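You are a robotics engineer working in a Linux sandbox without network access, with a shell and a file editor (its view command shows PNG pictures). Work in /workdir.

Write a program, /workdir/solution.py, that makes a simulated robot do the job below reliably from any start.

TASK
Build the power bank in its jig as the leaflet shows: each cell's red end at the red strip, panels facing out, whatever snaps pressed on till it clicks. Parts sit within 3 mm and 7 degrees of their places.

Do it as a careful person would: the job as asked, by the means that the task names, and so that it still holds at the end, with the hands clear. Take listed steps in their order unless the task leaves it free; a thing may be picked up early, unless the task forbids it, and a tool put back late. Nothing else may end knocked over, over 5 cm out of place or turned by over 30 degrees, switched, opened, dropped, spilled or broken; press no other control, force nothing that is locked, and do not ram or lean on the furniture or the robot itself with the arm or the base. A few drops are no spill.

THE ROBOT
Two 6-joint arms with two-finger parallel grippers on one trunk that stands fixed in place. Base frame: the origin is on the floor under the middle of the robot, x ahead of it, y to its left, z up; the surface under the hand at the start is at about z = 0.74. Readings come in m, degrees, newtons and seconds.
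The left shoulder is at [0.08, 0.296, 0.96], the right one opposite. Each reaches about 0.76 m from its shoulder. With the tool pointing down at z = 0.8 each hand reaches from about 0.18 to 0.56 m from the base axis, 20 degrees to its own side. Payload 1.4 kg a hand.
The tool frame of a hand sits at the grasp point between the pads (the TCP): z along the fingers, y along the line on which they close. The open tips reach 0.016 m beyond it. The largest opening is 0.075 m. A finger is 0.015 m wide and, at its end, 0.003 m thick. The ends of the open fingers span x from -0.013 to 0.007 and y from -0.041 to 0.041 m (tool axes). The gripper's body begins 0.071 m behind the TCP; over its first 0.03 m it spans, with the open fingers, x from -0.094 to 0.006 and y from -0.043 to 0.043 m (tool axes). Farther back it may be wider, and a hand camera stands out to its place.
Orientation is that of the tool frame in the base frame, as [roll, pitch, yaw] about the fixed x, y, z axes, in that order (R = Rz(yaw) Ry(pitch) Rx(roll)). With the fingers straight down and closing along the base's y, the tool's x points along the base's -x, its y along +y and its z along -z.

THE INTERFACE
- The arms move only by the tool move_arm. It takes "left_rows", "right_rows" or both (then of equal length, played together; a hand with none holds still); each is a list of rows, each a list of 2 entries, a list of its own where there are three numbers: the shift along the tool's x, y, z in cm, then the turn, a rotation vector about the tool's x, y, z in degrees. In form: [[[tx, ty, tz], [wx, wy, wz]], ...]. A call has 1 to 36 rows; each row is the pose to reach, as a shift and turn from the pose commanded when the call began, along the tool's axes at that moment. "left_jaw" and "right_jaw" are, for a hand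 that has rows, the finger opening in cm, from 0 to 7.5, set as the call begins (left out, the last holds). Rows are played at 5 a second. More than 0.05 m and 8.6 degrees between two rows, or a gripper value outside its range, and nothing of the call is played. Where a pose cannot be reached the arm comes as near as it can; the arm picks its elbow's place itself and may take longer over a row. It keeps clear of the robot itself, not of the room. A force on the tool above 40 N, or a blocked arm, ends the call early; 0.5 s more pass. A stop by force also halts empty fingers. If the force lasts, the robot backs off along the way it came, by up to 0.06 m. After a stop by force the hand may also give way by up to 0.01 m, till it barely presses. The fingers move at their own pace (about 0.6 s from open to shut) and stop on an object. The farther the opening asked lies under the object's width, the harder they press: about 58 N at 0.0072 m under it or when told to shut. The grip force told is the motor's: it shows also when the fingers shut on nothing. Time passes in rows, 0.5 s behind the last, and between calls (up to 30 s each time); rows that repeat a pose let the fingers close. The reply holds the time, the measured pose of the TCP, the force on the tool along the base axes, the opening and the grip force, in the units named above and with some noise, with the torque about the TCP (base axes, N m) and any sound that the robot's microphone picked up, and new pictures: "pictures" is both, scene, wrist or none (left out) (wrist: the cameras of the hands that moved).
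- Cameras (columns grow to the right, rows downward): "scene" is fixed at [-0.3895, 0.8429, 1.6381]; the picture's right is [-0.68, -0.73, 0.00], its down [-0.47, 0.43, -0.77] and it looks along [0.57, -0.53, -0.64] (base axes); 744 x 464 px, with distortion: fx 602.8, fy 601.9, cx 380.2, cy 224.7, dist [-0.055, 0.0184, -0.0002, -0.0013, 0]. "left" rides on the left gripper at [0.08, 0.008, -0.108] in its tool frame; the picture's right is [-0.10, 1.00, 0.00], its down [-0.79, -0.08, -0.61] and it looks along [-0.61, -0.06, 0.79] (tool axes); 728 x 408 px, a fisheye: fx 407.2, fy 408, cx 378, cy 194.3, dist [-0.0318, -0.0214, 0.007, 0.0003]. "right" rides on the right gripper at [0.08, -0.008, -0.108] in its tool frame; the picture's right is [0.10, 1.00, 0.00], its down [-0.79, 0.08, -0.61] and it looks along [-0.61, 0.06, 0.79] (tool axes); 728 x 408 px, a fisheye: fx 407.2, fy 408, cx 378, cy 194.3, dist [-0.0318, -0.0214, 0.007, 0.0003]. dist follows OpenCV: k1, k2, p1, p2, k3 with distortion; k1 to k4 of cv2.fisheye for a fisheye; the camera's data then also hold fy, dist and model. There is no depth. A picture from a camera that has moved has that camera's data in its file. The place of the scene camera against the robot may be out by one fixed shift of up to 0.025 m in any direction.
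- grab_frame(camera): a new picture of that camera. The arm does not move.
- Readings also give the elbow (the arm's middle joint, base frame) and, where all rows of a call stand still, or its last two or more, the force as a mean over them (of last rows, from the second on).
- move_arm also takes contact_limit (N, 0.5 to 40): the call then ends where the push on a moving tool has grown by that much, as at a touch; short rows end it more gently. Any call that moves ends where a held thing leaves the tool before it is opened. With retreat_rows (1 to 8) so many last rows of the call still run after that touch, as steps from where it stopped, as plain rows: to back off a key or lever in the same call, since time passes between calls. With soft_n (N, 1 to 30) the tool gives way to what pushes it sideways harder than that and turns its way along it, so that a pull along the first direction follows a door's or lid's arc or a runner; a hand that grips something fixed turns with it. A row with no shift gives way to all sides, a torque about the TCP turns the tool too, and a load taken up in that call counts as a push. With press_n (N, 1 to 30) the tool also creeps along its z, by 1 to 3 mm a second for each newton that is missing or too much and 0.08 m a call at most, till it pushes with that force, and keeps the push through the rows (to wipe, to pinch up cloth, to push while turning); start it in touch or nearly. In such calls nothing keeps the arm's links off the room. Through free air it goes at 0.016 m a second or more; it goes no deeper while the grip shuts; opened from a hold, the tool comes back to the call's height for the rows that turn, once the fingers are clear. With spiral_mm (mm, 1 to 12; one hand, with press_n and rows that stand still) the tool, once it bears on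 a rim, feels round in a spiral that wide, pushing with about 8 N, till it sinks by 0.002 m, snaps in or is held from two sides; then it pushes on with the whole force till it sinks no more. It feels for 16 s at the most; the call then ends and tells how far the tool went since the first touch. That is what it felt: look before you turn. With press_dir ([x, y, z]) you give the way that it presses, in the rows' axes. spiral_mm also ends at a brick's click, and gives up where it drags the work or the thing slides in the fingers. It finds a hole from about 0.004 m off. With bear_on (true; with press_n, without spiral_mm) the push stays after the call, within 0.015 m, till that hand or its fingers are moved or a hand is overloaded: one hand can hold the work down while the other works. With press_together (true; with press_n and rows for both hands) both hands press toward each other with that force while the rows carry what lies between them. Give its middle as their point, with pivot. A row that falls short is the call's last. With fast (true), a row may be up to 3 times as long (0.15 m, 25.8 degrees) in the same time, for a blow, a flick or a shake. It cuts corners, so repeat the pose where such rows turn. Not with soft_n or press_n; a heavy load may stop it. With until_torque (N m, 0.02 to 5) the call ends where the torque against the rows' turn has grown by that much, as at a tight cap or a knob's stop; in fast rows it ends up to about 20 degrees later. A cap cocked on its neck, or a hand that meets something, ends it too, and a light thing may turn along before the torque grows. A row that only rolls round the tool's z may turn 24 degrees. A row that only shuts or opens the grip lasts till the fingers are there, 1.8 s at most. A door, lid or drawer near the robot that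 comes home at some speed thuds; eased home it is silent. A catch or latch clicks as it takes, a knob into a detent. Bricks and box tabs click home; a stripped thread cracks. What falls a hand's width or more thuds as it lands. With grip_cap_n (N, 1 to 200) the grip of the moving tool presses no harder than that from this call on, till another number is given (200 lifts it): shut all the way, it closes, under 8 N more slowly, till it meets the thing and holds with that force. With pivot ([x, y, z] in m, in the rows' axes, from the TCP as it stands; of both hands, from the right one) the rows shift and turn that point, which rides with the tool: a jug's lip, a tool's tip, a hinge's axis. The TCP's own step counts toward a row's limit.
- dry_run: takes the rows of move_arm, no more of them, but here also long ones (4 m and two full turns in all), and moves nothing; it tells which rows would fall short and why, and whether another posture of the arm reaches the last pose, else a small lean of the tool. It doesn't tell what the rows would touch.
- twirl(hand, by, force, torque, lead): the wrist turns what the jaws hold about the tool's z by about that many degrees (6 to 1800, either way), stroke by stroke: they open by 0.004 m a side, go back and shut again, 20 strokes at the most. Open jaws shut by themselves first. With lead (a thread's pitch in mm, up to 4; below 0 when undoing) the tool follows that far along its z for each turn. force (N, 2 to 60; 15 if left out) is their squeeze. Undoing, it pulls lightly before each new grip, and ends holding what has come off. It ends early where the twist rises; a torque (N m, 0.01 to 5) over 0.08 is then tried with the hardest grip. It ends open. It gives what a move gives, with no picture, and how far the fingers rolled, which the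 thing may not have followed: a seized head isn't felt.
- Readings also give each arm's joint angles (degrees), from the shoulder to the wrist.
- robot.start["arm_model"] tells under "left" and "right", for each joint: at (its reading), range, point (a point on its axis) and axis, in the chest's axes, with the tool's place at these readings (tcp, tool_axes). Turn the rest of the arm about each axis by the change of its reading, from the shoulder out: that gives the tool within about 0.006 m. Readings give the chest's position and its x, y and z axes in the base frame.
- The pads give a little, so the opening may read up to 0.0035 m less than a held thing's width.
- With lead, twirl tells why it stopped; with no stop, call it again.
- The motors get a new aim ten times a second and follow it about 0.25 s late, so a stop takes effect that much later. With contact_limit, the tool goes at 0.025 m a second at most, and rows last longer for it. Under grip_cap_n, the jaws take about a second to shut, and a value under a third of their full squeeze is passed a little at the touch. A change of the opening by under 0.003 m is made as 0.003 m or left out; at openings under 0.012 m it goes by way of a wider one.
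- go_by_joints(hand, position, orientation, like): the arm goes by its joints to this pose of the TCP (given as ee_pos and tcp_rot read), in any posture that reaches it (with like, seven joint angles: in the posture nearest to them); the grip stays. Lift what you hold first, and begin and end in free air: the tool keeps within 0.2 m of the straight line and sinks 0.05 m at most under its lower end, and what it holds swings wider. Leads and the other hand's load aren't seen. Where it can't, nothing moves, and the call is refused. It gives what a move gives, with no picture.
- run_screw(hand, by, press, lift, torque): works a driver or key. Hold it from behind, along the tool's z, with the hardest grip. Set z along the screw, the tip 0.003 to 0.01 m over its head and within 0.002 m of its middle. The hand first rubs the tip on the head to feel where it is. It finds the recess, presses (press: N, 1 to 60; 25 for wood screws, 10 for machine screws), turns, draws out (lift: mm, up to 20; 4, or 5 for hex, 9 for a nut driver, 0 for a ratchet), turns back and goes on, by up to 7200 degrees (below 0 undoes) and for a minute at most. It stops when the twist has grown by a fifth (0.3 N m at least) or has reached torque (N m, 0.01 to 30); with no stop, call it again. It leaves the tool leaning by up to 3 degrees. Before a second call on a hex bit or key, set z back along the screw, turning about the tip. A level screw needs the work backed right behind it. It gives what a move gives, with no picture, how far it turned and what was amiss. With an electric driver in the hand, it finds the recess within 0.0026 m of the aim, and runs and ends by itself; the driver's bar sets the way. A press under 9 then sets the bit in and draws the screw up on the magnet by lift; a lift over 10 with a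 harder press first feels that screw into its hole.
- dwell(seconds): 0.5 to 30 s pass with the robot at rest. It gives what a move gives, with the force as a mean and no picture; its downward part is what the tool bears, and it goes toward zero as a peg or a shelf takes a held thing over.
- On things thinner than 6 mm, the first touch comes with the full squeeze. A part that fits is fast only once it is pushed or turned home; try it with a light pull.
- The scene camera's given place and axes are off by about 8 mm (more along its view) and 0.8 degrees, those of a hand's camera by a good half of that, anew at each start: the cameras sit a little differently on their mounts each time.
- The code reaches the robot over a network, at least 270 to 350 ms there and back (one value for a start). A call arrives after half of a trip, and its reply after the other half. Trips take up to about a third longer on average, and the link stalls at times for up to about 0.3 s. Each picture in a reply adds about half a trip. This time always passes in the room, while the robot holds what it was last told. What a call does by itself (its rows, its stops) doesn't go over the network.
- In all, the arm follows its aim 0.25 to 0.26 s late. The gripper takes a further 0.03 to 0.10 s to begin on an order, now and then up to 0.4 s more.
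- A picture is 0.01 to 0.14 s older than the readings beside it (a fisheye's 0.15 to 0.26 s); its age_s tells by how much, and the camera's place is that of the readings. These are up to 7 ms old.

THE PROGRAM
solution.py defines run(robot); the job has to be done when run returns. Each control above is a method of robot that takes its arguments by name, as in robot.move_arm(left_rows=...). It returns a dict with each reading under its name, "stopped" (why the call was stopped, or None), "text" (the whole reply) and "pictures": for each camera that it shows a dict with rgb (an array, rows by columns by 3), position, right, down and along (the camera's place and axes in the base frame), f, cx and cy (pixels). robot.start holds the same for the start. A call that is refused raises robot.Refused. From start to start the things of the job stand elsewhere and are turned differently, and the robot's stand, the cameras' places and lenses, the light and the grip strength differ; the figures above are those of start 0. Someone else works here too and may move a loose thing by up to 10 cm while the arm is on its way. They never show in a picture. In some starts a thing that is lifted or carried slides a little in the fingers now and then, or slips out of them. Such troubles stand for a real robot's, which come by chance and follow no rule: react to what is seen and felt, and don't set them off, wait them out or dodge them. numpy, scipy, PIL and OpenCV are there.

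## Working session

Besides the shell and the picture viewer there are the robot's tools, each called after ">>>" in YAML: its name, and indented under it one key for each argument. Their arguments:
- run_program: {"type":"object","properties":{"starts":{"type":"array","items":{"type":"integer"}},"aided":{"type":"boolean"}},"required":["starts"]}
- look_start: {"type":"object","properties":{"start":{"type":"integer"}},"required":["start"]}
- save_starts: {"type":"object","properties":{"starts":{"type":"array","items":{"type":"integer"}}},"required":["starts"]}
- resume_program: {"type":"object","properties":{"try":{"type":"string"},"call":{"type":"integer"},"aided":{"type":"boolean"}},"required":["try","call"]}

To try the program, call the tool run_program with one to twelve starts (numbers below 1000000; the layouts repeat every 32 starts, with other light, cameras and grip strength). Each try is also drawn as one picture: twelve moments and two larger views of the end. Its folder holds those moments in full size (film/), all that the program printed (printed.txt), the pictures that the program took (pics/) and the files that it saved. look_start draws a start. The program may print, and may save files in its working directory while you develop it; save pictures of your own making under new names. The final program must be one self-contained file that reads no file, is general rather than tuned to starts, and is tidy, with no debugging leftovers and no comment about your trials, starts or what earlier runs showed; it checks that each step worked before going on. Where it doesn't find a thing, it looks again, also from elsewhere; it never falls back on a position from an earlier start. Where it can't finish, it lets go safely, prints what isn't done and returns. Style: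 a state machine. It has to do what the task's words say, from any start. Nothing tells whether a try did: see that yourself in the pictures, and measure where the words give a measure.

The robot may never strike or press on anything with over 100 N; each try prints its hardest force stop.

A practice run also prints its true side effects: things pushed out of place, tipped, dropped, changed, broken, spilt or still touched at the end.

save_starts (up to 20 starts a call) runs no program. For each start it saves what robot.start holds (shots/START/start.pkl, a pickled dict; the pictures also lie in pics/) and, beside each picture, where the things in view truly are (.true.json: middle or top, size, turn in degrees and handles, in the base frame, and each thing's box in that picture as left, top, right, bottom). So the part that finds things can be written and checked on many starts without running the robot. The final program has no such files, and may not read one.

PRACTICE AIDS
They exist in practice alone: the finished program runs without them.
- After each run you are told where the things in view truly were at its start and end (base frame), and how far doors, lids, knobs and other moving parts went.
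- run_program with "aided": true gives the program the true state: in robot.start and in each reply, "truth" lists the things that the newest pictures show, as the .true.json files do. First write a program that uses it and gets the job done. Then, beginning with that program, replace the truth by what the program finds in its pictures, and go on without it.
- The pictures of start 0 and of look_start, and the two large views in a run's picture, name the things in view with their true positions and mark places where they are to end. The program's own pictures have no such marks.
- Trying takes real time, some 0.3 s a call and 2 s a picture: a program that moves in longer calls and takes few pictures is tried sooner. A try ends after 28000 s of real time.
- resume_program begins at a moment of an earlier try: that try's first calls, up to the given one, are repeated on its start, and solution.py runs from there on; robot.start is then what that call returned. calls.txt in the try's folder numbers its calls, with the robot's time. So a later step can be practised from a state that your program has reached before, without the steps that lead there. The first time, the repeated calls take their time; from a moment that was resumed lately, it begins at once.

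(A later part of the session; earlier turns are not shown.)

View /workdir/v/a.png

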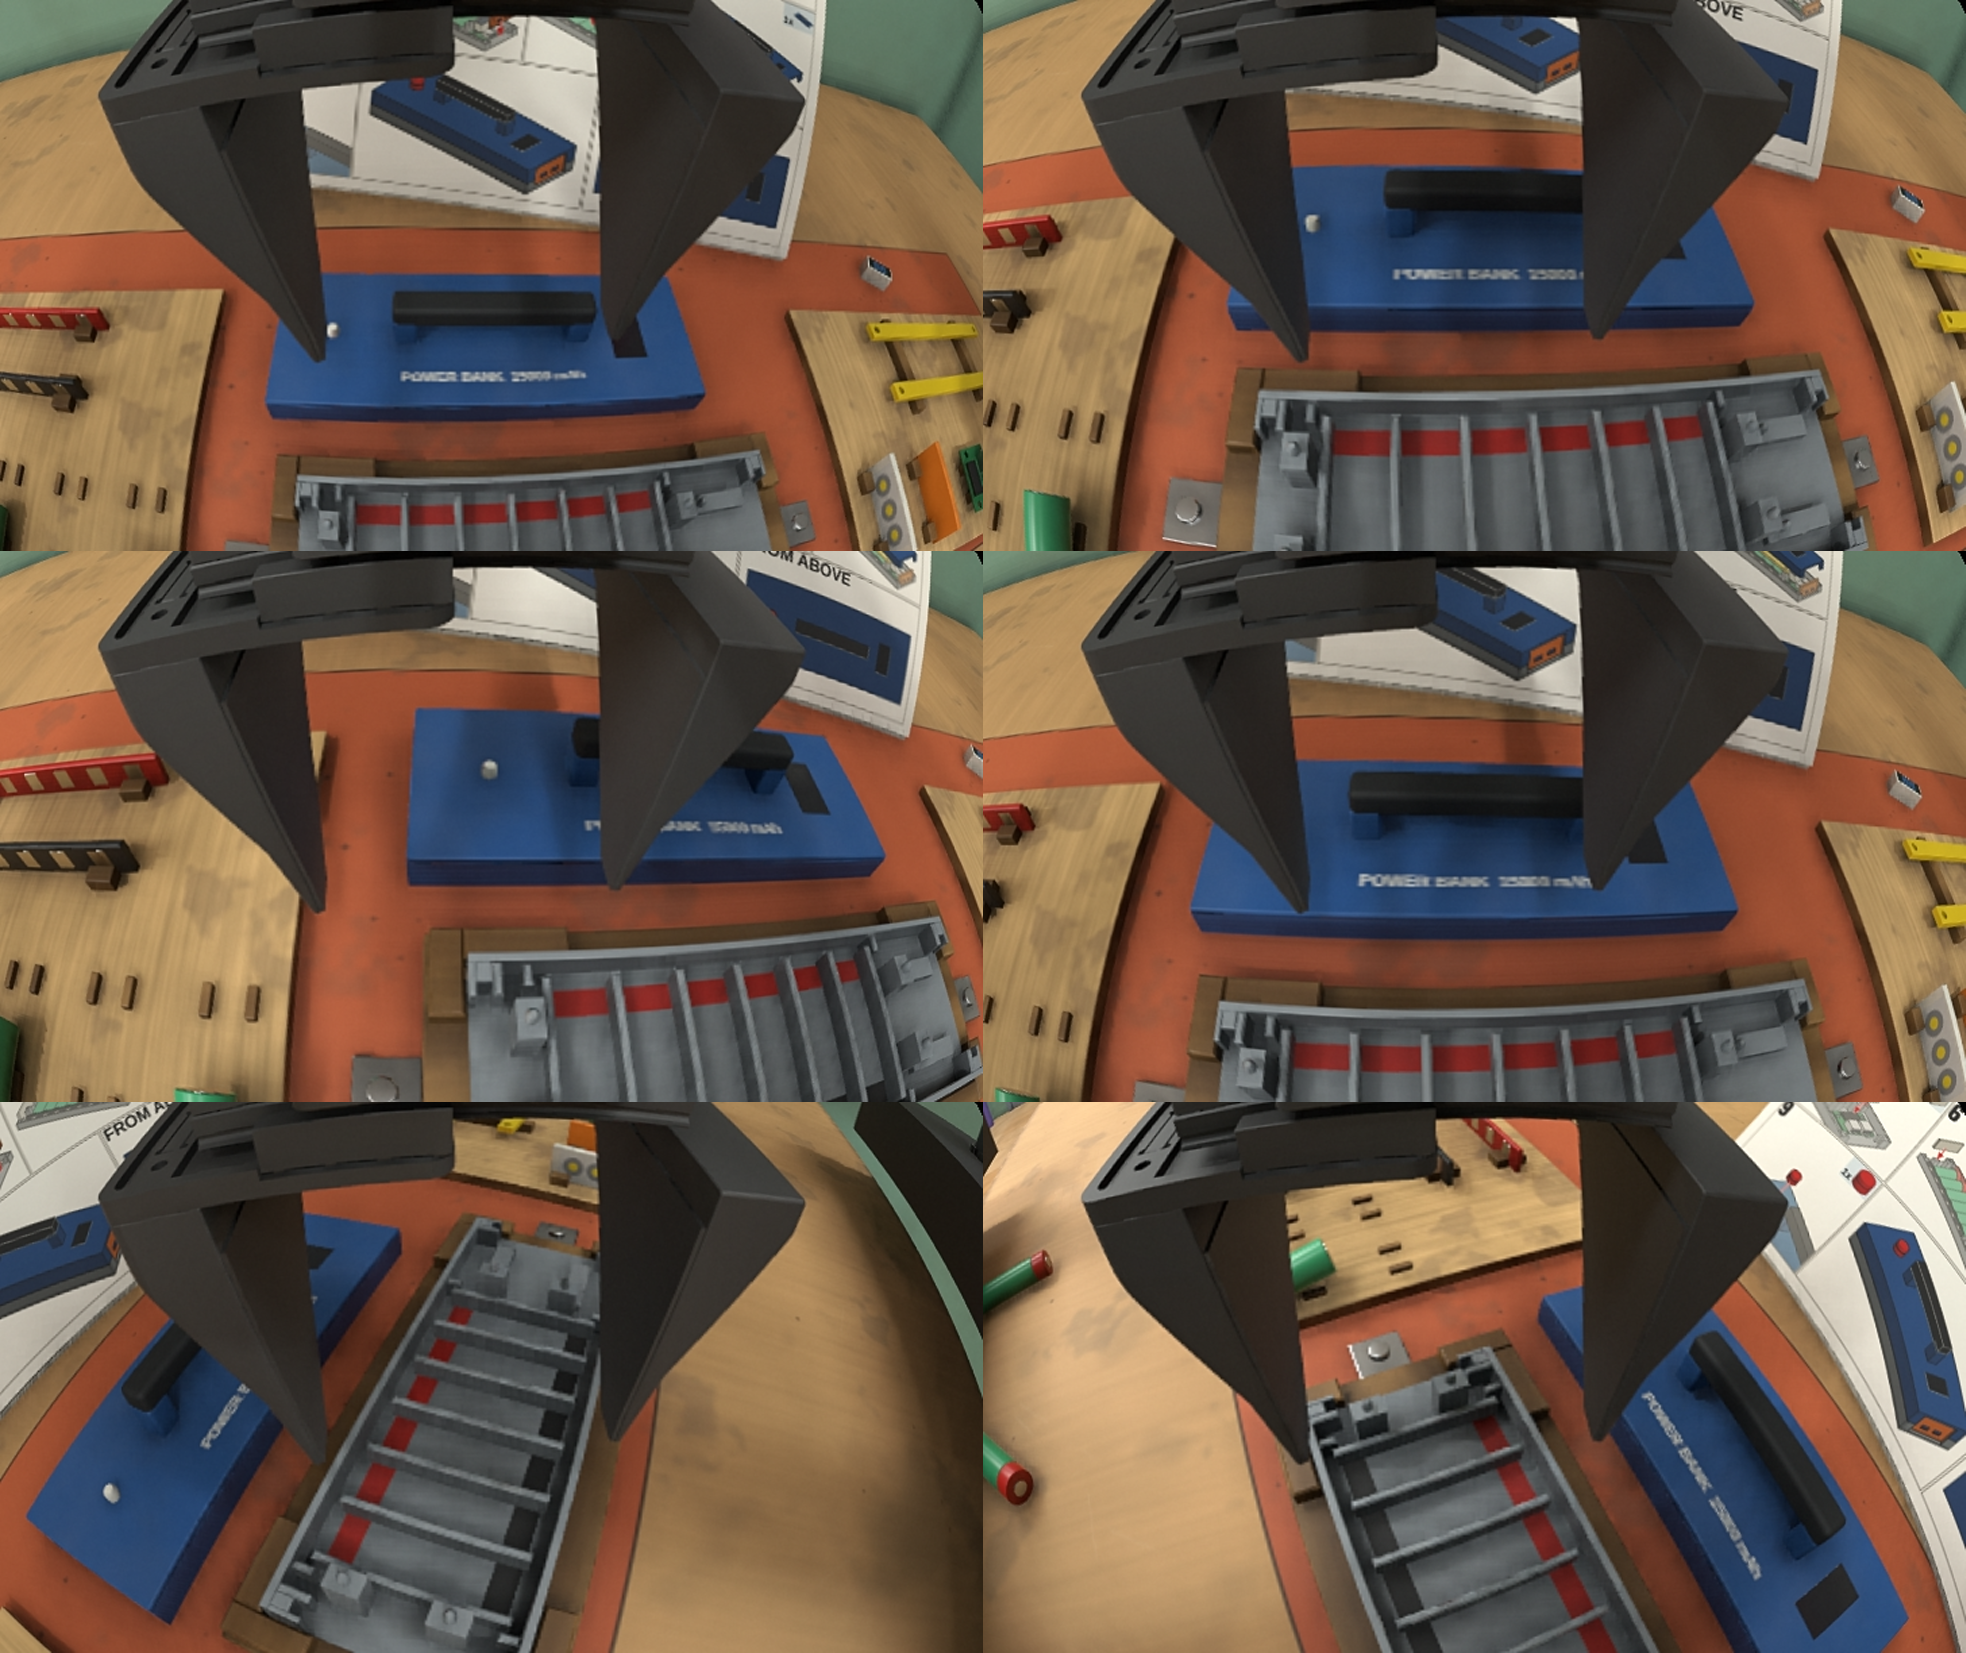

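View /workdir/v/b.png

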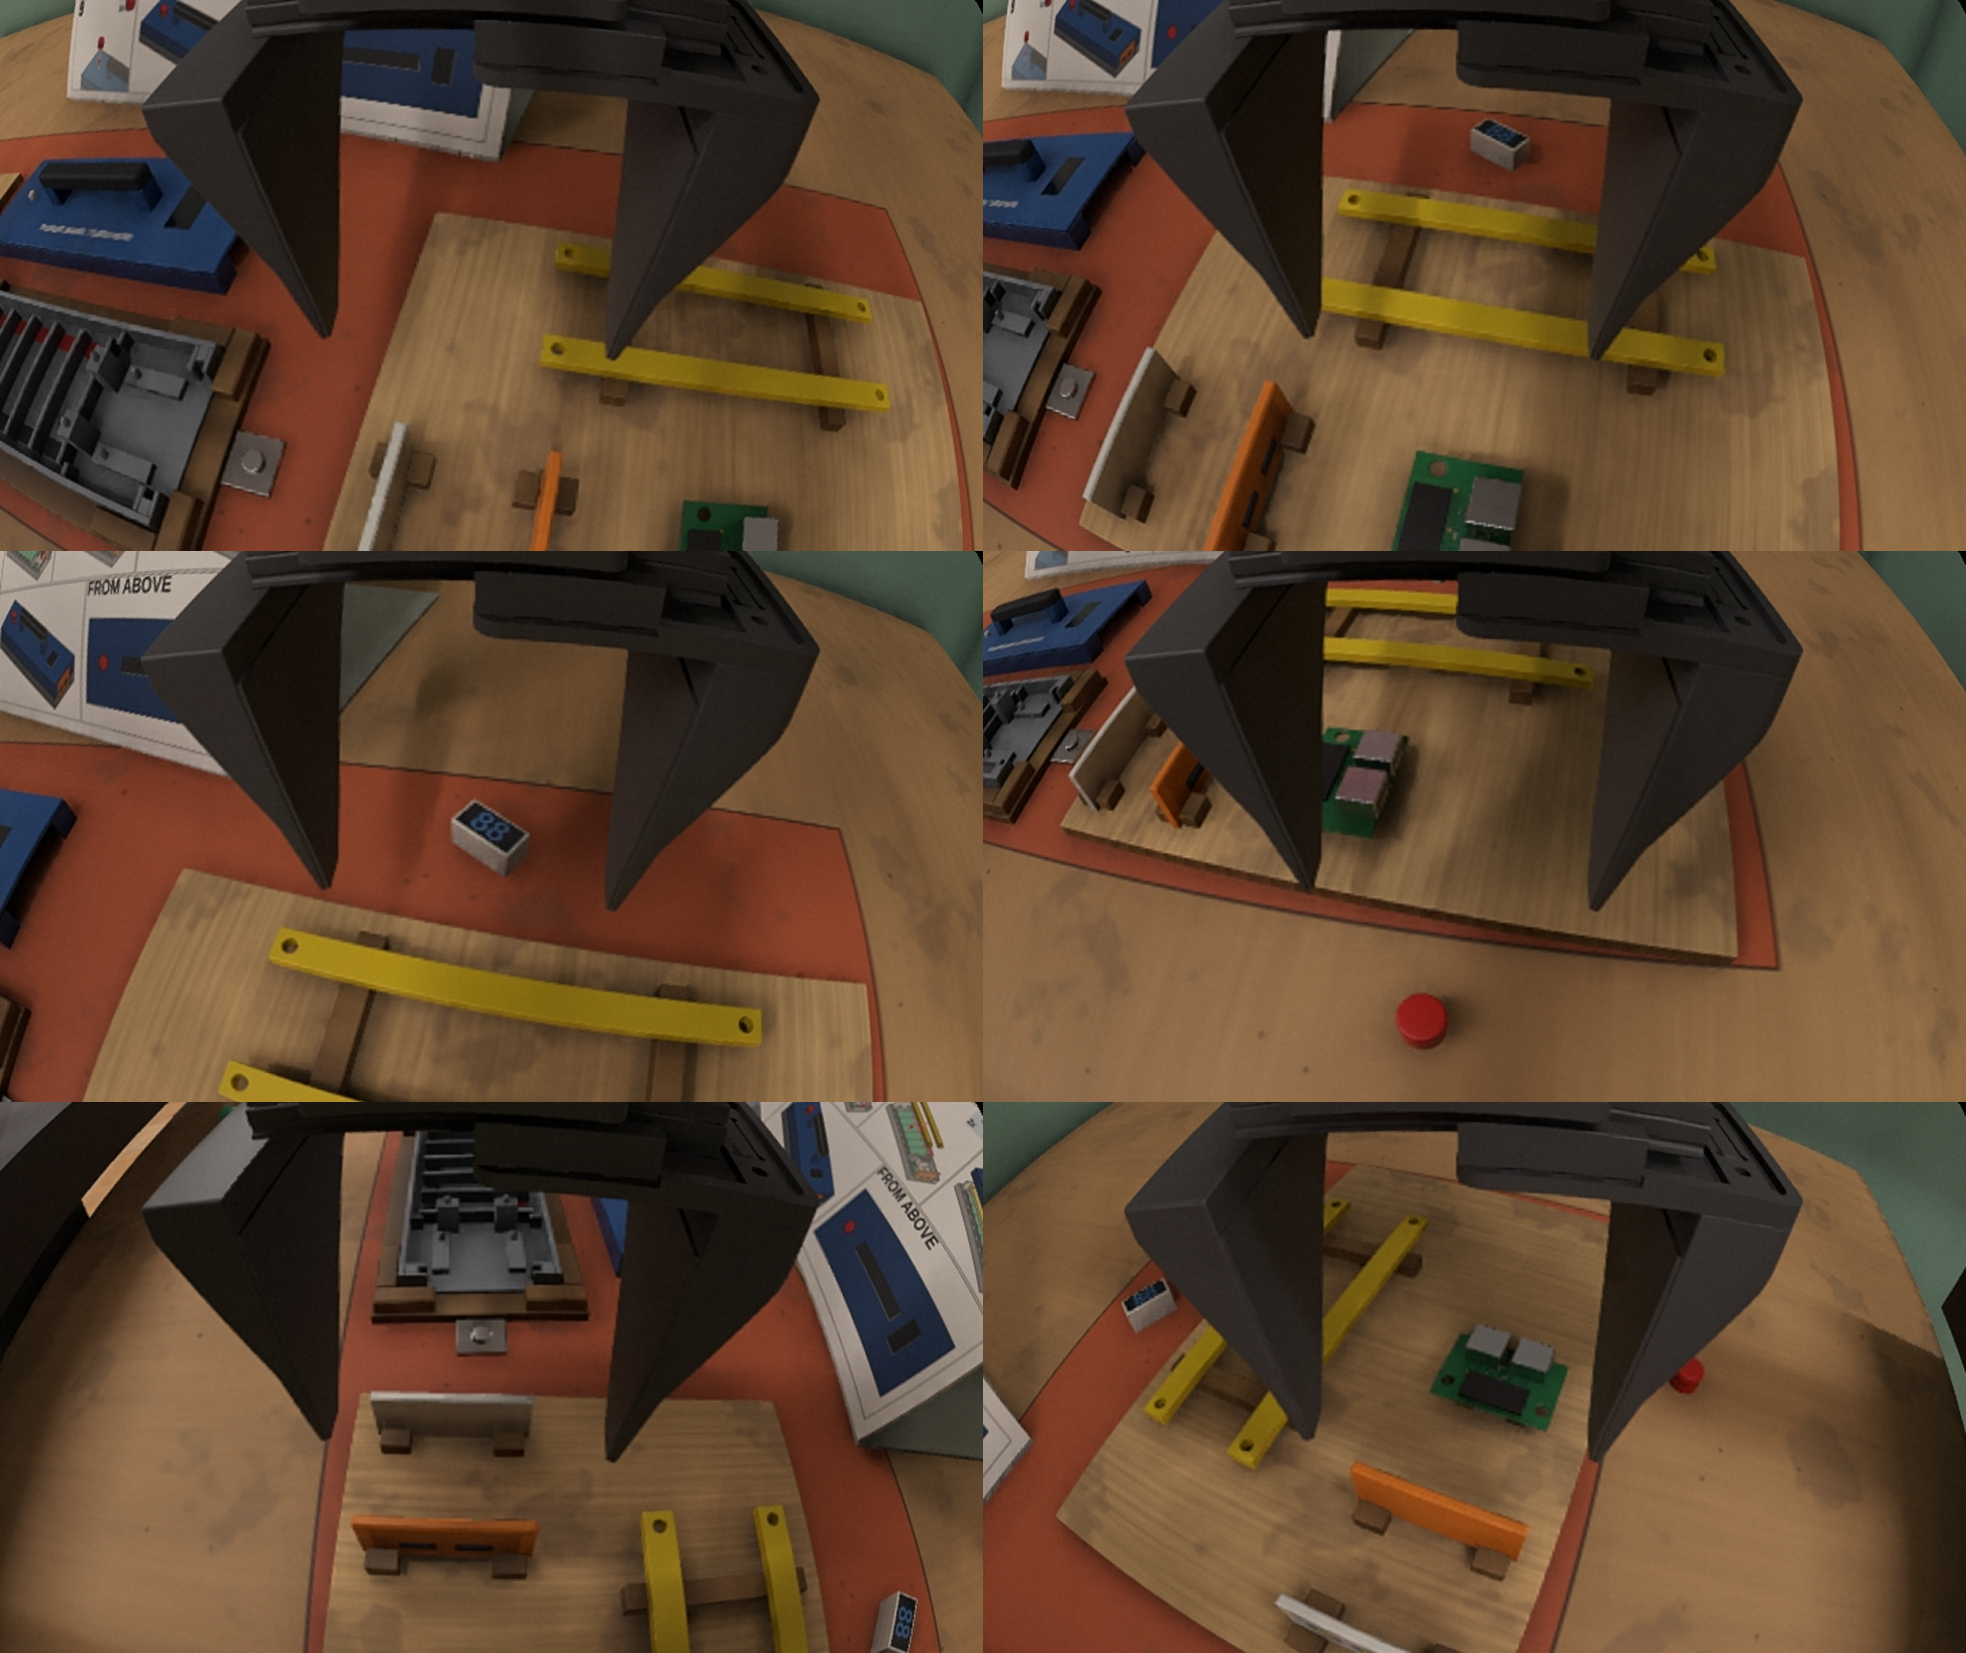

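```bash
cd /workdir; cat > kin0.py <<'E'
import numpy as np,pickle,glob
from scipy.spatial.transform import Rotation as Rot
from scipy.optimize import least_squares
np.set_printoptions(precision=4, suppress=True, linewidth=170)
def Rz(a): c,s=np.cos(a),np.sin(a); return np.array([[c,-s,0],[s,c,0],[0,0,1.]])
def Ry(a): c,s=np.cos(a),np.sin(a); return np.array([[c,0,s],[0,1,0],[-s,0,c]])
def Rx(a): c,s=np.cos(a),np.sin(a); return np.array([[1,0,0],[0,c,-s],[0,s,c]])
def fk(q,side,P):
    # q: 6 joints in deg
    q=np.radians(q); s=side
    p=np.array([0.06,0.3*s,0.96]); R=Rz(-s*q[0])
    p=p+R@[P[0],0,0]; R=R@Ry(q[1]); p=p+R@[0,0,P[1]]
    R=R@Ry(q[2]); p=p+R@[-P[3],0,P[2]]
    R=R@Ry(q[3]); p=p+R@[P[7],0,P[4]]
    R=R@Rx(-s*(q[4]-np.pi/2)); p=p+R@[0,0,P[5]]
    R=R@Rz(-s*q[5]); p=p+R@[P[6],P[8],0]
    return p,R
if __name__=='__main__':
    L=pickle.load(open('runs/004_start18/log.pkl','rb'))
    D=[]
    for r in L+[pickle.load(open(f'shots/{s}/start.pkl','rb')) for s in range(32)]:
        if 'left_ee_pos' not in r: continue
        for h,s in (('left',1),('right',-1)):
            D.append((np.delete(r[h+'_joint angles'],2),s,np.array(r[h+'_ee_pos']),Rot.from_euler('xyz',r[h+'_tcp_rot'],degrees=True).as_matrix()))
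    P0=np.array([.02,.264,.245,.06,.074,.166,.044,0,0])
    f=lambda P:np.concatenate([fk(q,s,P)[0]-p for q,s,p,R in D])
    o=least_squares(f,P0); print(o.x,np.abs(o.fun).max(),o.fun.std())
    print(max(np.degrees(Rot.from_matrix(fk(q,s,o.x)[1].T@R).magnitude()) for q,s,p,R in D))
    P=o.x
    for h,s in (('left',1),('right',-1)):
        r=L[0]; pc=np.array(r[h+'_ee_pos']); Rc=Rot.from_euler('xyz',r[h+'_tcp_rot'],degrees=True).as_matrix()
        for r in L[1:]:
            rows=r['args'][1].get(h+'_rows')
            if not rows: continue
            pc=pc+Rc@np.array(rows[-1][0])/100; Rc=Rc@Rot.from_rotvec(rows[-1][1],degrees=True).as_matrix()
            q=np.delete(r[h+'_joint angles'],2)
            def g(x):
                p,R=fk(x,s,P); return np.r_[p-pc,0.2*Rot.from_matrix(R@Rc.T).as_rotvec()]
            qc=least_squares(g,q).x
            print(h,r['tag'],q,(qc-q).round(2),((pc-r[h+'_ee_pos'])*1e3).round(1),[k for k in r if 'reach' in k]!=[])
E
python3 kin0.py
```

```text
[ 0.0196  0.264   0.2451  0.06    0.074   0.1663  0.0441 -0.0004  0.    ] 0.0009858461548858388 0.00022951539048456188
0.17251632655759386
left v0 [ 33.1  39.9  53.6  56.3 108.   28. ] [-0.08  0.87 -0.87 -0.16  0.11 -0.04] [ 3.3 -1.2 -2. ] False
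left v1 [ 23.1  33.   78.   26.9 106.4  17. ] [-0.06 -0.25  0.15 -0.6  -0.21 -0.24] [ 1.3 -1.   1.9] False
left v2 [ 38.7  64.2  22.4  56.4 116.1  29.1] [ 0.09  0.94 -4.02  1.44  0.09  0.2 ] [ 2.2 -2.4 11.7] False
left v3 [ 30.8  47.2  66.9  29.7 109.6  25. ] [ 0.05  0.16 -2.33  1.04 -0.48 -0.12] [ 5.  -4.8 11.8] False
left v4 [30.5 68.2 23.  87.1 90.1 29.9] [-0.09  4.78 -9.19  4.54 -0.39  0.18] [ 2.5 -2.  -1.7] False
left v5 [30.4 67.9 36.8 75.  89.9 30.4] [-0.09  1.36 -1.1   0.54 -0.24  0.25] [-1.  -0.  -6.2] False
left v6 [23.6 61.  53.  66.9 90.  24.3] [ 0.15 -0.38  0.65 -0.37 -0.18 -0.21] [-1.7 -0.6  0.1] False
left v7 [30.8 78.6 18.4 84.9 90.  30.8] [ 5.31  1.33 -4.65 -2.97 -0.24  5.56] [  3.9 -63.8   7.2] True
left v8 [ 38.7  54.2  62.7  63.   90.  -30.9] [  5.34  14.49 -30.21  14.02   0.29   4.7 ] [  4.  -64.5   9. ] False
left v9 [33.  54.5 60.7 64.1 89.8 32.4] [  5.56  12.09 -24.75  11.68   0.28   5.52] [  1.3 -60.    6.4] False
left v10 [ 30.2  42.6  82.9  54.3  90.1 100. ] [  6.38   6.89 -13.71   6.1    0.12   6.54] [  1.1 -60.6   5.8] False
left v11 [32.6 52.6 58.9 67.7 90.  33.4] [  5.76  13.97 -26.61  12.78   0.05   5.12] [ -2.2 -59.4  -0.2] False
left v12 [30.  73.6 19.9 87.  90.  30.6] [ -0.32   4.17  -6.15 -15.8   -0.06   0.07] [111.8 -61.5  -0.6] True
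left v13 [ 2.9 76.4 16.3 84.8 90.   2.8] [  2.69   3.35  -2.56 -16.34  -0.15   1.86] [117.6 -36.6  -9.3] True
left  [-10.1   5.5 106.   70.1  89.9 -10.5] [  7.67  27.85 -37.38  10.08   0.17   6.94] [123.9 -32.1   0.2] False
right  [-10.5  -0.3 109.6  71.2  90.2 -10.3] [-0.23 -0.23  0.07 -0.34 -0.2  -0.43] [ 0.8 -0.9  0.2] False
right r0 [10.4 43.6 80.2 55.2 89.8 10.3] [ 0.02  0.65 -0.7   0.54  0.19 -0.08] [ 0.2 -0.3 -1.8] False
right r1 [-1.1 43.8 83.3 52.9 90.2 -0.9] [-0.14  0.62 -0.64  0.51  0.11 -0.43] [ 0.5 -1.6 -1.2] False
right r2 [-0.9 76.4 20.7 81.9 90.2 -0.8] [-0.26  3.71 -6.86  3.49 -0.09 -0.56] [ 3.3 -2.4 -1.6] True
right r3 [-1.  76.2 21.1 81.9 90.2 -0.9] [-0.15  5.35 -7.35 -7.41 -0.26 -0.48] [ 76.9  -2.6 -13.4] True
right r4 [-10.6  30.9 111.6  39.4  90.2 -10.7] [  2.06  15.82 -26.42  10.92  -0.16   1.86] [82.1  0.3 -6.6] False
right r5 [ 16.2  29.6 104.   45.4  90.1 -63.6] [ -3.    17.91 -28.23  11.57  -0.36  -3.4 ] [ 81.1  -0.2 -10. ] False
right r6 [ 9.  35.9 94.4 49.6 90.3  8.2] [ -1.84  20.04 -33.16  14.47  -0.42  -1.44] [ 79.2  -1.5 -10.3] False
right r7 [ -0.4  28.4 107.6  44.9  90.1  79.7] [ -0.35  17.19 -27.25  10.53  -0.34  -0.14] [81.3 -2.3 -7.7] False
```

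```bash
cd /workdir; cat > ex/base.py <<'E'
import numpy as np, cv2, pickle, time
from scipy.spatial.transform import Rotation as Rot
np.set_printoptions(precision=4, suppress=True, linewidth=170)
rad=np.radians; deg=np.degrees
def Rz(a): c,s=np.cos(a),np.sin(a); return np.array([[c,-s,0],[s,c,0],[0,0,1.]])
def Ry(a): c,s=np.cos(a),np.sin(a); return np.array([[c,0,s],[0,1,0],[-s,0,c]])
def Rx(a): c,s=np.cos(a),np.sin(a); return np.array([[1,0,0],[0,c,-s],[0,s,c]])
def TT(R=np.eye(3),p=(0,0,0)):
    T=np.eye(4); T[:3,:3]=R; T[:3,3]=p; return T
def inv(T): return TT(T[:3,:3].T,-T[:3,:3].T@T[:3,3])
def rv(R): return Rot.from_matrix(R).as_rotvec()
DOWN=np.diag([-1.,1,-1])
BASE={'left':np.array([.06,.3,.96]),'right':np.array([.06,-.3,.96])}
L0,L1,L2,L3,L4,L5,L6=.02,.264,.245,.06,.074,.1663,.0443
LO=rad([-140,-88,2,-88,-88,-118]); HI=rad([140,118,175,88,88,118])
def fk(h,q,jac=False):
    p=BASE[h].copy(); P=[p]; A=[np.array([0,0,1.])]; R=Rz(q[0])
    p=p+R@[L0,0,0]; P.append(p); A.append(R[:,1]); R=R@Ry(q[1])
    p=p+R@[0,0,L1]; P.append(p); A.append(R[:,1]); R=R@Ry(q[2])
    p=p+R@[-L3,0,L2]; P.append(p); A.append(R[:,1]); R=R@Ry(q[3])
    p=p+R@[0,0,L4]; P.append(p); A.append(R[:,0]); R=R@Rx(q[4])
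    P.append(p); A.append(R[:,2]); R=R@Rz(q[5]); p=p+R@[L6,0,L5]
    if jac: return np.vstack([np.cross(A,p-np.array(P)).T,np.array(A).T])
    return TT(R,p)
def ik(h,T):
    R=T[:3,:3]; w=T[:3,3]-R@[L6,0,L5]-BASE[h]
    a=np.arctan2(w[1],w[0]); Rp=Rz(-a)@R; z=Rp[:,2]
    b=-np.arcsin(z[1]); ph=np.arctan2(z[0],z[2])%(2*np.pi)
    M=Rx(-b)@Ry(-ph)@Rp; g=np.arctan2(M[1,0],M[0,0])
    r=np.hypot(w[0],w[1])-L0-L4*np.sin(ph); hh=w[2]-L4*np.cos(ph)
    Lf=np.hypot(L2,L3); c=(r*r+hh*hh-L1*L1-Lf*Lf)/(2*L1*Lf)
    if abs(c)>1: return None
    e=np.arccos(c); q2=np.arctan2(r,hh)-np.arctan2(Lf*np.sin(e),L1+Lf*np.cos(e)); q3=e+np.arctan2(L3,L2)
    return np.array([a,q2,q3,ph-q2-q3,b,g])
def reach(h,T,m=3):
    q=ik(h,T)
    return q is not None and (q>LO+rad(m)).all() and (q<HI-rad(m)).all() and q[2]>rad(28)
def meas(r,h): return TT(Rot.from_euler('xyz',r[h+'_tcp_rot'],degrees=True).as_matrix(),r[h+'_ee_pos'])
def wrench(r,h): return np.r_[r[h+'_contact_force'],r[h+'_ft_torque']]
def interp(A,B,ds=0.03,da=8):
    d=B[:3,3]-A[:3,3]; w=rv(A[:3,:3].T@B[:3,:3])
    n=int(max(1,np.ceil(np.linalg.norm(d)/ds),np.ceil(deg(np.linalg.norm(w))/da)))
    return [TT(A[:3,:3]@Rot.from_rotvec(w*i/n).as_matrix(),A[:3,3]+d*i/n) for i in range(1,n+1)]
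class Ex:
    def __init__(s,robot):
        s.r=robot; s.last=robot.start; s.log=[robot.start]
        s.cmd={h:meas(robot.start,h) for h in BASE}
    def call(s,name,tag='',**k):
        r=getattr(s.r,name)(**k)
        r['tag']=tag; r['args']=(name,k); r['cmd']=dict(s.cmd)
        s.log.append(r)
        if 'left_ee_pos' in r: s.last=r
        return r
    def play(s,h,Ts,tag='',quiet=False,**k):
        while len(Ts)>36:
            s.play(h,Ts[:30],tag,True); Ts=Ts[30:]
        rows=[]
        for T in Ts:
            D=inv(s.cmd[h])@T; rows.append([(D[:3,3]*100).tolist(),deg(rv(D[:3,:3])).tolist()])
        s.cmd[h]=Ts[-1]
        r=s.call('move_arm',tag,**{h+'_rows':rows},**k)
        if not quiet: s.show(h,tag)
        return r
    def show(s,h,tag=''):
        r=s.last; M=meas(r,h); qm=ik(h,M); qc=ik(h,s.cmd[h])
        print(tag,h[0],r['t'],M[:3,3],'dq',None if qm is None or qc is None else deg(qc-qm).round(2),'dp',((s.cmd[h][:3,3]-M[:3,3])*1e3).round(1),'F',wrench(r,h),'w',r[h+'_width'],r['stopped'] or '',[v for k,v in r.items() if 'reach' in k or 'sound' in k or 'heard' in k] or '')
    def go(s,h,T,tag='',hold=1,ds=0.03,**k):
        if not reach(h,T,1): print(tag,'UNREACHABLE',None if ik(h,T) is None else deg(ik(h,T))); return None
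        Ts=interp(s.cmd[h],T,ds)
        if not all(reach(h,t,1) for t in Ts):
            qa,qb=ik(h,s.cmd[h]),ik(h,T); n=int(1.6*len(Ts))+2
            Ts=[fk(h,qa+(qb-qa)*i/n) for i in range(1,n+1)]
        return s.play(h,Ts+[T]*hold,tag,**k)
    def sync(s,h,T):
        s.cmd[h]=T
        r=s.call('go_by_joints','sync',hand=h,position=T[:3,3].tolist(),orientation=Rot.from_matrix(T[:3,:3]).as_euler('xyz',degrees=True).tolist())
        s.show(h,'sync')
    def shot(s,h,tag=''):
        return s.call('grab_frame',tag,camera=h)
    def save(s,name='log.pkl'):
        pickle.dump(s.log,open(name,'wb'))
E
cat > ex/e2.py <<'E'
def run(robot):
    e=Ex(robot)
    e.sync('right',TT(DOWN,[0.28,-0.35,0.96]))
    T0=TT(Ry(rad(-15))@DOWN,[0.47,0.06,0.84])
    e.sync('left',TT(DOWN,[0.3,0.2,0.95]))
    e.go('left',T0,'T0',hold=2)
    for i in range(3): e.call('dwell','dw',seconds=2); e.show('left','dw')
    q0=ik('left',T0)
    # all joints ramp
    sg=np.array([1,1,-1,1,1,1.])
    for a in list(np.arange(0.2,2.5,0.2))+list(np.arange(2.2,-1.5,-0.2)):
        e.play('left',[fk('left',q0+sg*rad(a))]*2,f'ramp {a:.1f}',quiet=True)
        print('ramp',round(a,1),(deg(ik('left',meas(e.last,'left'))-q0)*sg).round(2),wrench(e.last,'left'))
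    rng=np.random.default_rng(0)
    for k in range(8):
        q=q0+rad(rng.normal(size=6)*1.0)
        amp=rad([.3,1.0,1.0,.8,.4,.6])*[1,1,-1,1,1,1]
        Ts=[]
        m=2 if k<4 else 1
        N=12
        for i in range(N): Ts+= [fk('left',q+amp*(-1)**i*(1.4-1.2*i/N)*(1 if m==2 else 1.6))]*m
        e.play('left',Ts+[fk('left',q)]*2,f'dither{m}')
    e.save()
E
cat ex/base.py ex/e2.py > solution.py
```

```text
(no output)
```

>>> run_program:
  starts: [18,3]

```text
start 18: the program ran to its end; ended at 91 s after 45 calls; force stops 0; side effects: none; picture: runs/005_start18/film.png
truly, at the start (base frame, m): black contact strip middle [0.495, 0.296, 0.757], turned -89.0 degrees; red contact strip middle [0.541, 0.297, 0.757], turned -89.0 degrees; white lamp panel middle [0.409, -0.201, 0.76], turned -93.0 degrees; orange port panel middle [0.406, -0.251, 0.76], turned -93.0 degrees; green circuit board middle [0.403, -0.316, 0.761], turned -93.0 degrees; green cell middle [0.34, 0.537, 0.749], turned -152.0 degrees; green cell middle [0.205, 0.276, 0.749], turned -83.0 degrees; green cell middle [0.384, 0.293, 0.757], turned -90.0 degrees; green cell middle [0.39, 0.269, 0.758], turned 91.0 degrees; green cell middle [0.215, 0.134, 0.749], turned -133.0 degrees; green cell middle [0.383, 0.17, 0.757], turned 100.0 degrees; charge display middle [0.593, -0.309, 0.747], turned 149.0 degrees; yellow cell bar middle [0.477, -0.325, 0.758], turned -93.0 degrees; yellow cell bar middle [0.525, -0.327, 0.758], turned -93.0 degrees; power bank lid middle [0.538, 0.01, 0.762], turned -90.0 degrees; red lamp button middle [0.323, -0.359, 0.745], turned -1.0 degrees
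truly, at the end (base frame, m): black contact strip middle [0.495, 0.296, 0.757], turned -89.0 degrees; red contact strip middle [0.541, 0.297, 0.757], turned -89.0 degrees; white lamp panel middle [0.409, -0.201, 0.76], turned -93.0 degrees; orange port panel middle [0.406, -0.251, 0.76], turned -93.0 degrees; green circuit board middle [0.403, -0.316, 0.761], turned -93.0 degrees; green cell middle [0.34, 0.537, 0.749], turned -152.0 degrees; green cell middle [0.205, 0.276, 0.749], turned -83.0 degrees; green cell middle [0.384, 0.293, 0.757], turned -90.0 degrees; green cell middle [0.39, 0.269, 0.758], turned 91.0 degrees; green cell middle [0.215, 0.134, 0.749], turned -133.0 degrees; green cell middle [0.383, 0.17, 0.757], turned 100.0 degrees; charge display middle [0.593, -0.309, 0.747], turned 149.0 degrees; yellow cell bar middle [0.477, -0.325, 0.758], turned -93.0 degrees; yellow cell bar middle [0.525, -0.327, 0.758], turned -93.0 degrees; power bank lid middle [0.538, 0.01, 0.762], turned -90.0 degrees; red lamp button middle [0.323, -0.359, 0.745], turned -1.0 degrees
ramp 1.6 [1.7  2.04 1.84 1.87 1.66 1.7 ] [-1.8   1.8   0.8   0.03  0.05 -0.03]
ramp 1.4 [1.59 2.   1.77 1.79 1.75 1.7 ] [ 0.    0.2  -0.5  -0.06 -0.02 -0.03]
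ramp 1.2 [1.31 1.87 1.66 1.65 1.4  1.54] [ 1.1  -1.3  -0.2  -0.03  0.04 -0.07]
ramp 1.0 [1.3  1.43 0.96 0.9  1.46 1.09] [ 2.6  -1.   -0.8  -0.02  0.05  0.  ]
ramp 0.8 [0.94 0.96 0.44 0.62 1.06 0.97] [ 1.5   0.2  -0.4   0.    0.02  0.01]
ramp 0.6 [0.9  0.99 0.5  0.65 1.05 0.92] [ 0.3  -1.1  -0.8  -0.01  0.01  0.  ]
ramp 0.4 [0.64 0.91 0.5  0.57 0.72 0.89] [ 1.5  -0.7   0.4  -0.04  0.07  0.  ]
ramp 0.2 [0.32 0.92 0.56 0.66 0.65 0.57] [ 0.5  -0.4  -0.8  -0.05  0.   -0.01]
ramp -0.0 [0.14 0.79 0.54 0.66 0.23 0.11] [ 0.7  -0.7  -1.2   0.   -0.01 -0.04]
ramp -0.2 [ 0.05  0.38 -0.03  0.02  0.28  0.09] [ 0.9   1.1  -0.3  -0.02  0.01 -0.02]
ramp -0.4 [-0.35  0.22 -0.25 -0.28 -0.14 -0.07] [ 0.5  -1.6  -0.9   0.    0.02 -0.01]
ramp -0.6 [-0.46  0.29 -0.08 -0.15 -0.18 -0.28] [-0.2   1.7  -0.6   0.01  0.01 -0.02]
ramp -0.8 [-0.59 -0.29 -0.68 -0.78 -0.54 -0.62] [ 1.8  -0.8   0.   -0.01  0.03  0.  ]
ramp -1.0 [-0.73 -0.32 -0.74 -0.8  -0.55 -0.65] [ 1.7  -1.4   1.1  -0.01  0.03 -0.03]
ramp -1.2 [-1.16 -0.48 -0.77 -0.82 -1.07 -0.85] [ 1.6  -0.7  -0.3   0.04  0.02 -0.02]
ramp -1.4 [-1.28 -1.15 -1.67 -1.48 -1.16 -1.39] [ 2.2  -0.6  -0.3  -0.01  0.06  0.  ]
dither2 l 58.4 [0.4691 0.0642 0.8382] dq [-0.02 -0.14  0.27 -0.07  0.05  0.  ] dp [-0.8  0.1 -0.1] F [ 1.3  -1.1   0.6  -0.01 -0.01  0.02] w 0.075  
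dither2 l 64.4 [0.481  0.0682 0.8349] dq [ 0.05 -0.09 -0.09 -0.21  0.09  0.  ] dp [ 1.4 -0.6  1.2] F [-1.4   1.6   0.9   0.   -0.03  0.  ] w 0.075  
dither2 l 70.4 [0.4679 0.0393 0.8467] dq [ 0.1  -0.01 -0.24  0.03  0.05 -0.09] dp [ 1.3 -0.1  1.2] F [ 0.5  -0.8   0.9   0.02  0.    0.04] w 0.075  
dither2 l 76.4 [0.4663 0.069  0.8313] dq [-0.02  0.01 -0.21  0.22  0.08  0.03] dp [-0.  -0.4  0.8] F [-1.3   0.2  -0.5   0.01 -0.02  0.06] w 0.075  
dither1 l 80.0 [0.4801 0.064  0.8417] dq [ 0.07  0.   -0.3   0.17  0.06  0.18] dp [0.9 0.1 1.3] F [-1.2   0.5   0.5  -0.03 -0.03  0.01] w 0.075  
dither1 l 83.6 [0.4629 0.0535 0.8415] dq [ 0.06  0.17 -0.46  0.1   0.03  0.09] dp [ 1.6 -0.4  0.7] F [ 1.4  -1.6  -0.1  -0.01  0.02  0.01] w 0.075  
dither1 l 87.3 [0.4592 0.0654 0.8364] dq [ 0.06  0.2  -0.55  0.29  0.11  0.07] dp [ 1.2 -0.5  0.9] F [-0.4   1.2   0.   -0.01 -0.02  0.04] w 0.075  
dither1 l 90.9 [0.4711 0.0678 0.8318] dq [ 0.11  0.07 -0.34  0.27  0.06  0.18] dp [0.8 0.5 0.9] F [ 1.3  -0.6   0.3   0.01  0.02  0.03] w 0.075

start 3: the program ran to its end; ended at 93 s after 45 calls; force stops 0; side effects: none; picture: runs/005_start3/film.png
truly, at the start (base frame, m): black contact strip middle [0.483, 0.3, 0.757], turned -90.0 degrees; red contact strip middle [0.529, 0.3, 0.757], turned -90.0 degrees; white lamp panel middle [0.448, -0.23, 0.76], turned -96.0 degrees; orange port panel middle [0.443, -0.28, 0.76], turned -96.0 degrees; green circuit board middle [0.436, -0.344, 0.761], turned -96.0 degrees; green cell middle [0.35, 0.509, 0.749], turned -149.0 degrees; green cell middle [0.306, 0.373, 0.749], turned 71.0 degrees; green cell middle [0.409, 0.324, 0.758], turned -90.0 degrees; green cell middle [0.364, 0.251, 0.756], turned -100.0 degrees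; green cell middle [0.409, 0.228, 0.758], turned -90.0 degrees; green cell middle [0.433, 0.177, 0.76], turned 136.0 degrees; charge display middle [0.301, -0.354, 0.747], turned 71.0 degrees; yellow cell bar middle [0.51, -0.357, 0.758], turned -96.0 degrees; yellow cell bar middle [0.558, -0.362, 0.758], turned -96.0 degrees; power bank lid middle [0.591, -0.005, 0.762], turned -90.0 degrees; red lamp button middle [0.53, -0.159, 0.745], turned -11.0 degrees
truly, at the end (base frame, m): black contact strip middle [0.483, 0.3, 0.757], turned -90.0 degrees; red contact strip middle [0.529, 0.3, 0.757], turned -90.0 degrees; white lamp panel middle [0.448, -0.23, 0.76], turned -96.0 degrees; orange port panel middle [0.443, -0.28, 0.76], turned -96.0 degrees; green circuit board middle [0.436, -0.344, 0.761], turned -96.0 degrees; green cell middle [0.35, 0.509, 0.749], turned -149.0 degrees; green cell middle [0.306, 0.373, 0.749], turned 71.0 degrees; green cell middle [0.409, 0.324, 0.758], turned -90.0 degrees; green cell middle [0.364, 0.251, 0.756], turned -100.0 degrees; green cell middle [0.409, 0.228, 0.758], turned -90.0 degrees; green cell middle [0.433, 0.177, 0.76], turned 136.0 degrees; charge display middle [0.301, -0.354, 0.747], turned 71.0 degrees; yellow cell bar middle [0.51, -0.357, 0.758], turned -96.0 degrees; yellow cell bar middle [0.558, -0.362, 0.758], turned -96.0 degrees; power bank lid middle [0.591, -0.005, 0.762], turned -90.0 degrees; red lamp button middle [0.53, -0.159, 0.745], turned -11.0 degrees
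0.01]
ramp 1.6 [1.77 1.59 1.06 1.26 1.76 1.8 ] [ 0.9  -0.6  -0.3  -0.03  0.01 -0.02]
ramp 1.4 [1.62 1.68 1.13 1.25 1.75 1.75] [-3.3   2.7  -1.2  -0.04 -0.01 -0.02]
ramp 1.2 [1.41 1.62 1.62 1.5  1.66 1.57] [ 4.1  -3.1   0.   -0.04  0.09  0.  ]
ramp 1.0 [1.11 1.52 1.03 1.03 1.2  1.09] [ 1.   -1.    0.3  -0.05  0.02  0.01]
ramp 0.8 [1.   1.3  1.06 1.16 1.22 0.99] [ 1.7  -0.5  -0.2   0.02  0.01 -0.02]
ramp 0.6 [0.61 0.84 0.42 0.64 0.78 0.95] [ 1.7  -1.4  -0.2   0.01  0.05 -0.01]
ramp 0.4 [0.52 0.88 0.59 0.73 0.85 0.87] [-0.3   0.7  -0.3  -0.06 -0.01 -0.04]
ramp 0.2 [0.25 0.77 0.49 0.47 0.32 0.35] [-0.4   0.4  -0.9  -0.03 -0.02  0.01]
ramp -0.0 [0.12 0.87 0.61 0.51 0.29 0.21] [ 0.7  -0.1  -0.6  -0.03  0.02 -0.02]
ramp -0.2 [-0.2   0.44  0.26  0.2  -0.07  0.15] [ 8.5  -4.4  -0.8  -0.03  0.11 -0.05]
ramp -0.4 [-0.36  0.36 -0.03  0.02 -0.1  -0.01] [ 0.8   1.    0.1  -0.01 -0.01 -0.05]
ramp -0.6 [-0.47 -0.35 -0.96 -0.76 -0.34 -0.44] [-4.4   3.4  -0.7  -0.06 -0.04 -0.06]
ramp -0.8 [-0.58 -0.33 -0.92 -0.73 -0.37 -0.54] [-0.5   0.3  -0.1  -0.02 -0.01 -0.06]
ramp -1.0 [-0.86 -0.41 -1.01 -0.78 -0.48 -0.81] [ 0.2   1.2  -0.1  -0.06  0.03 -0.08]
ramp -1.2 [-1.14 -0.52 -1.   -0.9  -0.87 -0.85] [-0.6   0.5  -0.5  -0.02 -0.01  0.  ]
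ramp -1.4 [-1.36 -0.98 -1.6  -1.66 -1.21 -1.36] [ 2.3  -0.9   0.8  -0.03  0.02 -0.04]
dither2 l 60.2 [0.4669 0.0638 0.8372] dq [ 0.11  0.19 -0.54  0.37 -0.08  0.04] dp [1.4 0.5 0.9] F [ 2.2  -1.7  -0.6  -0.03 -0.03 -0.02] w 0.075  
dither2 l 66.2 [0.481  0.068  0.8348] dq [ 0.08  0.11 -0.49  0.2   0.13  0.1 ] dp [ 1.4 -0.4  1.3] F [-1.8   0.8  -1.8  -0.02 -0.02 -0.03] w 0.075  
dither2 l 72.4 [0.4679 0.0399 0.846 ] dq [ 0.04 -0.21 -0.02 -0.23  0.07  0.08] dp [ 1.3 -0.7  1.9] F [ 0.6   1.4   0.3   0.   -0.01  0.01] w 0.075  
dither2 l 78.5 [0.4652 0.0684 0.8316] dq [ 0.13  0.06 -0.21  0.05  0.11 -0.01] dp [1.1 0.2 0.5] F [ 0.3  -0.6  -0.4  -0.02  0.02  0.  ] w 0.075  
dither1 l 82.2 [0.4811 0.0643 0.843 ] dq [ 0.02  0.07 -0.14  0.11  0.17  0.2 ] dp [-0.1 -0.2  0. ] F [-0.4   0.3   0.1   0.    0.03  0.02] w 0.075  
dither1 l 85.9 [0.464  0.053  0.8409] dq [ 0.02 -0.12 -0.08  0.06 -0.04  0.13] dp [0.5 0.1 1.3] F [ 0.4   0.3  -0.4  -0.05 -0.04  0.03] w 0.075  
dither1 l 89.5 [0.4593 0.0651 0.8357] dq [-0.01  0.01 -0.38  0.23 -0.17  0.  ] dp [ 1.1 -0.2  1.6] F [-1.    0.7  -0.2   0.01 -0.02  0.04] w 0.075  
dither1 l 93.3 [0.4712 0.0681 0.8304] dq [ 0.06 -0.1  -0.36  0.36  0.04  0.33] dp [0.7 0.2 2.3] F [-1.8   1.7   0.    0.03 -0.02  0.  ] w 0.075
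```

```bash
cd /workdir; head -22 runs/005_start18/printed.txt; python3 -c "
import pickle
L=pickle.load(open('runs/005_start18/log.pkl','rb'))
print(L[5]['text']); print(L[8]['text'][:500])"
```

```text
sync r 1.3 [ 0.2806 -0.3512  0.9604] dq [-0.01 -0.39  0.42 -0.27 -0.35  0.09] dp [-0.6  1.2 -0.4] F [ 3.3   0.2   1.3  -0.03  0.05 -0.05] w 0.075  
sync l 2.5 [0.3014 0.2    0.9502] dq [ 0.1  -0.1   0.21  0.07  0.38  0.3 ] dp [-1.4  0.  -0.2] F [ 3.1  -2.    1.    0.03  0.    0.03] w 0.075  
T0 l 5.6 [0.4681 0.0615 0.8413] dq [-0.11  0.57 -0.7   0.06 -0.28 -0.38] dp [ 1.9 -1.5 -1.3] F [-1.8   1.8   0.4  -0.02 -0.02 -0.01] w 0.075  
dw l 8.4 [0.4681 0.0614 0.8414] dq [-0.08  0.65 -0.83  0.19 -0.22 -0.37] dp [ 1.9 -1.4 -1.4] F [-2.3   1.8   0.4  -0.01  0.05 -0.02] w 0.075  
dw l 11.2 [0.4681 0.0613 0.8414] dq [-0.07  0.64 -0.81  0.18 -0.22 -0.36] dp [ 1.9 -1.3 -1.4] F [-1.5   1.1   0.   -0.03  0.04 -0.04] w 0.075  
dw l 14.0 [0.4682 0.0612 0.8414] dq [-0.06  0.6  -0.75  0.15 -0.22 -0.35] dp [ 1.8 -1.2 -1.4] F [-2.4   1.7   0.4   0.01 -0.02 -0.03] w 0.075  
ramp 0.2 [ 0.19 -0.48 -0.69 -0.13  0.27  0.37] [-0.6  -0.3  -0.7  -0.02  0.04  0.01]
ramp 0.4 [0.31 0.12 0.15 0.14 0.41 0.38] [ 4.4  -2.   -0.1   0.    0.05  0.01]
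ramp 0.6 [0.37 0.18 0.24 0.32 0.37 0.32] [ 0.7  -1.9   0.5   0.02  0.01  0.  ]
ramp 0.8 [0.62 0.15 0.12 0.21 0.4  0.47] [-1.2  -0.1  -0.5   0.03  0.02  0.05]
ramp 1.0 [0.95 0.47 0.51 0.63 0.78 0.65] [-1.4   1.3  -0.3   0.   -0.07  0.01]
ramp 1.2 [0.98 0.55 0.67 0.81 0.83 1.06] [-2.    0.5   0.4   0.01  0.02  0.  ]
ramp 1.4 [1.32 1.16 1.34 1.39 1.15 1.13] [-2.4   0.9   0.    0.01 -0.02  0.01]
ramp 1.6 [1.4  1.16 1.29 1.32 1.18 1.31] [-1.6   0.3   0.2   0.03 -0.01  0.01]
ramp 1.8 [1.67 1.62 2.03 1.85 1.57 1.84] [ 0.5  -1.2   0.5   0.04 -0.05  0.  ]
ramp 2.0 [1.81 1.67 1.85 1.88 1.72 1.85] [ 0.4   0.2   0.2   0.02  0.   -0.01]
ramp 2.2 [1.93 1.69 1.85 1.85 1.72 1.86] [-1.   -0.8   0.8  -0.01 -0.06  0.  ]
ramp 2.4 [2.2  2.25 2.64 2.6  2.04 1.98] [-1.5   0.2   0.4   0.    0.    0.01]
ramp 2.2 [2.12 2.03 1.72 1.91 2.04 2.  ] [ 1.4  -1.6   0.3   0.02  0.04  0.01]
ramp 2.0 [2.04 2.02 1.76 1.95 2.04 2.02] [-0.9   0.2  -0.4  -0.02 -0.01  0.03]
ramp 1.8 [1.91 2.08 1.88 1.9  1.84 1.9 ] [-0.4   0.5  -0.7  -0.07  0.    0.02]
ramp 1.6 [1.7  2.04 1.84 1.87 1.66 1.7 ] [-1.8   1.8   0.8   0.03  0.05 -0.03]
t: 11.2
left_ee_pos: [0.4681, 0.0613, 0.8414]
left_tcp_rot: [-179.9, 14.9, 179.7]
left_contact_force: [-1.5, 1.1, 0.0]
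left_mean force: [-1.67, 1.32, -0.03]
left_ft_torque: [-0.03, 0.04, -0.04]
left_width: 0.075
left_gripper_force: 0.1
left_joint angles: [30.3, 46.2, 0.0, 70.7, 50.1, 97.3, 29.2]
left_elbow: [0.2421, 0.194, 1.1429]
right_ee_pos: [0.2803, -0.351, 0.9602]
right_tcp_rot: [-179.7, -0.4, -179.9]
right_contact_force: [0.6, -0.1, 1.1]
right_mean force: [1.22, -0.13, 0.58]
right_ft_torque: [0.0, 0.03, -0.03]
right_width: 0.075
right_gripper_force: 0.0
right_joint angles: [-10.7, -0.1, 0.0, 109.2, 71.2, 90.3, -10.8]
right_elbow: [0.079, -0.3039, 1.224]
chest position: [-0.0001, -0.0, 0.9603]
chest axes: [[1.0, 0.0, 0.0], [0.0, 1.0, 0.0], [0.0, 0.0, 1.0]]
t: 16.6
left_ee_pos: [0.4706, 0.0615, 0.8397]
left_tcp_rot: [-179.8, 14.7, 179.9]
left_contact_force: [4.4, -2.0, -0.1]
left_ft_torque: [0.0, 0.05, 0.01]
left_width: 0.075
left_gripper_force: 0.0
left_joint angles: [30.1, 46.8, 0.0, 69.9, 50.4, 97.1, 29.2]
left_elbow: [0.2439, 0.1939, 1.141]
right_ee_pos: [0.2801, -0.351, 0.96]
right_tcp_rot: [-179.8, -0.5, -179.9]
right_contact_force: [1.7, -0.3, 0.6]
right_ft_torque: [-0.03, 0.01, -0.03]
right_width: 0.075
right_gripper_force: 0.1
right_joint 
```

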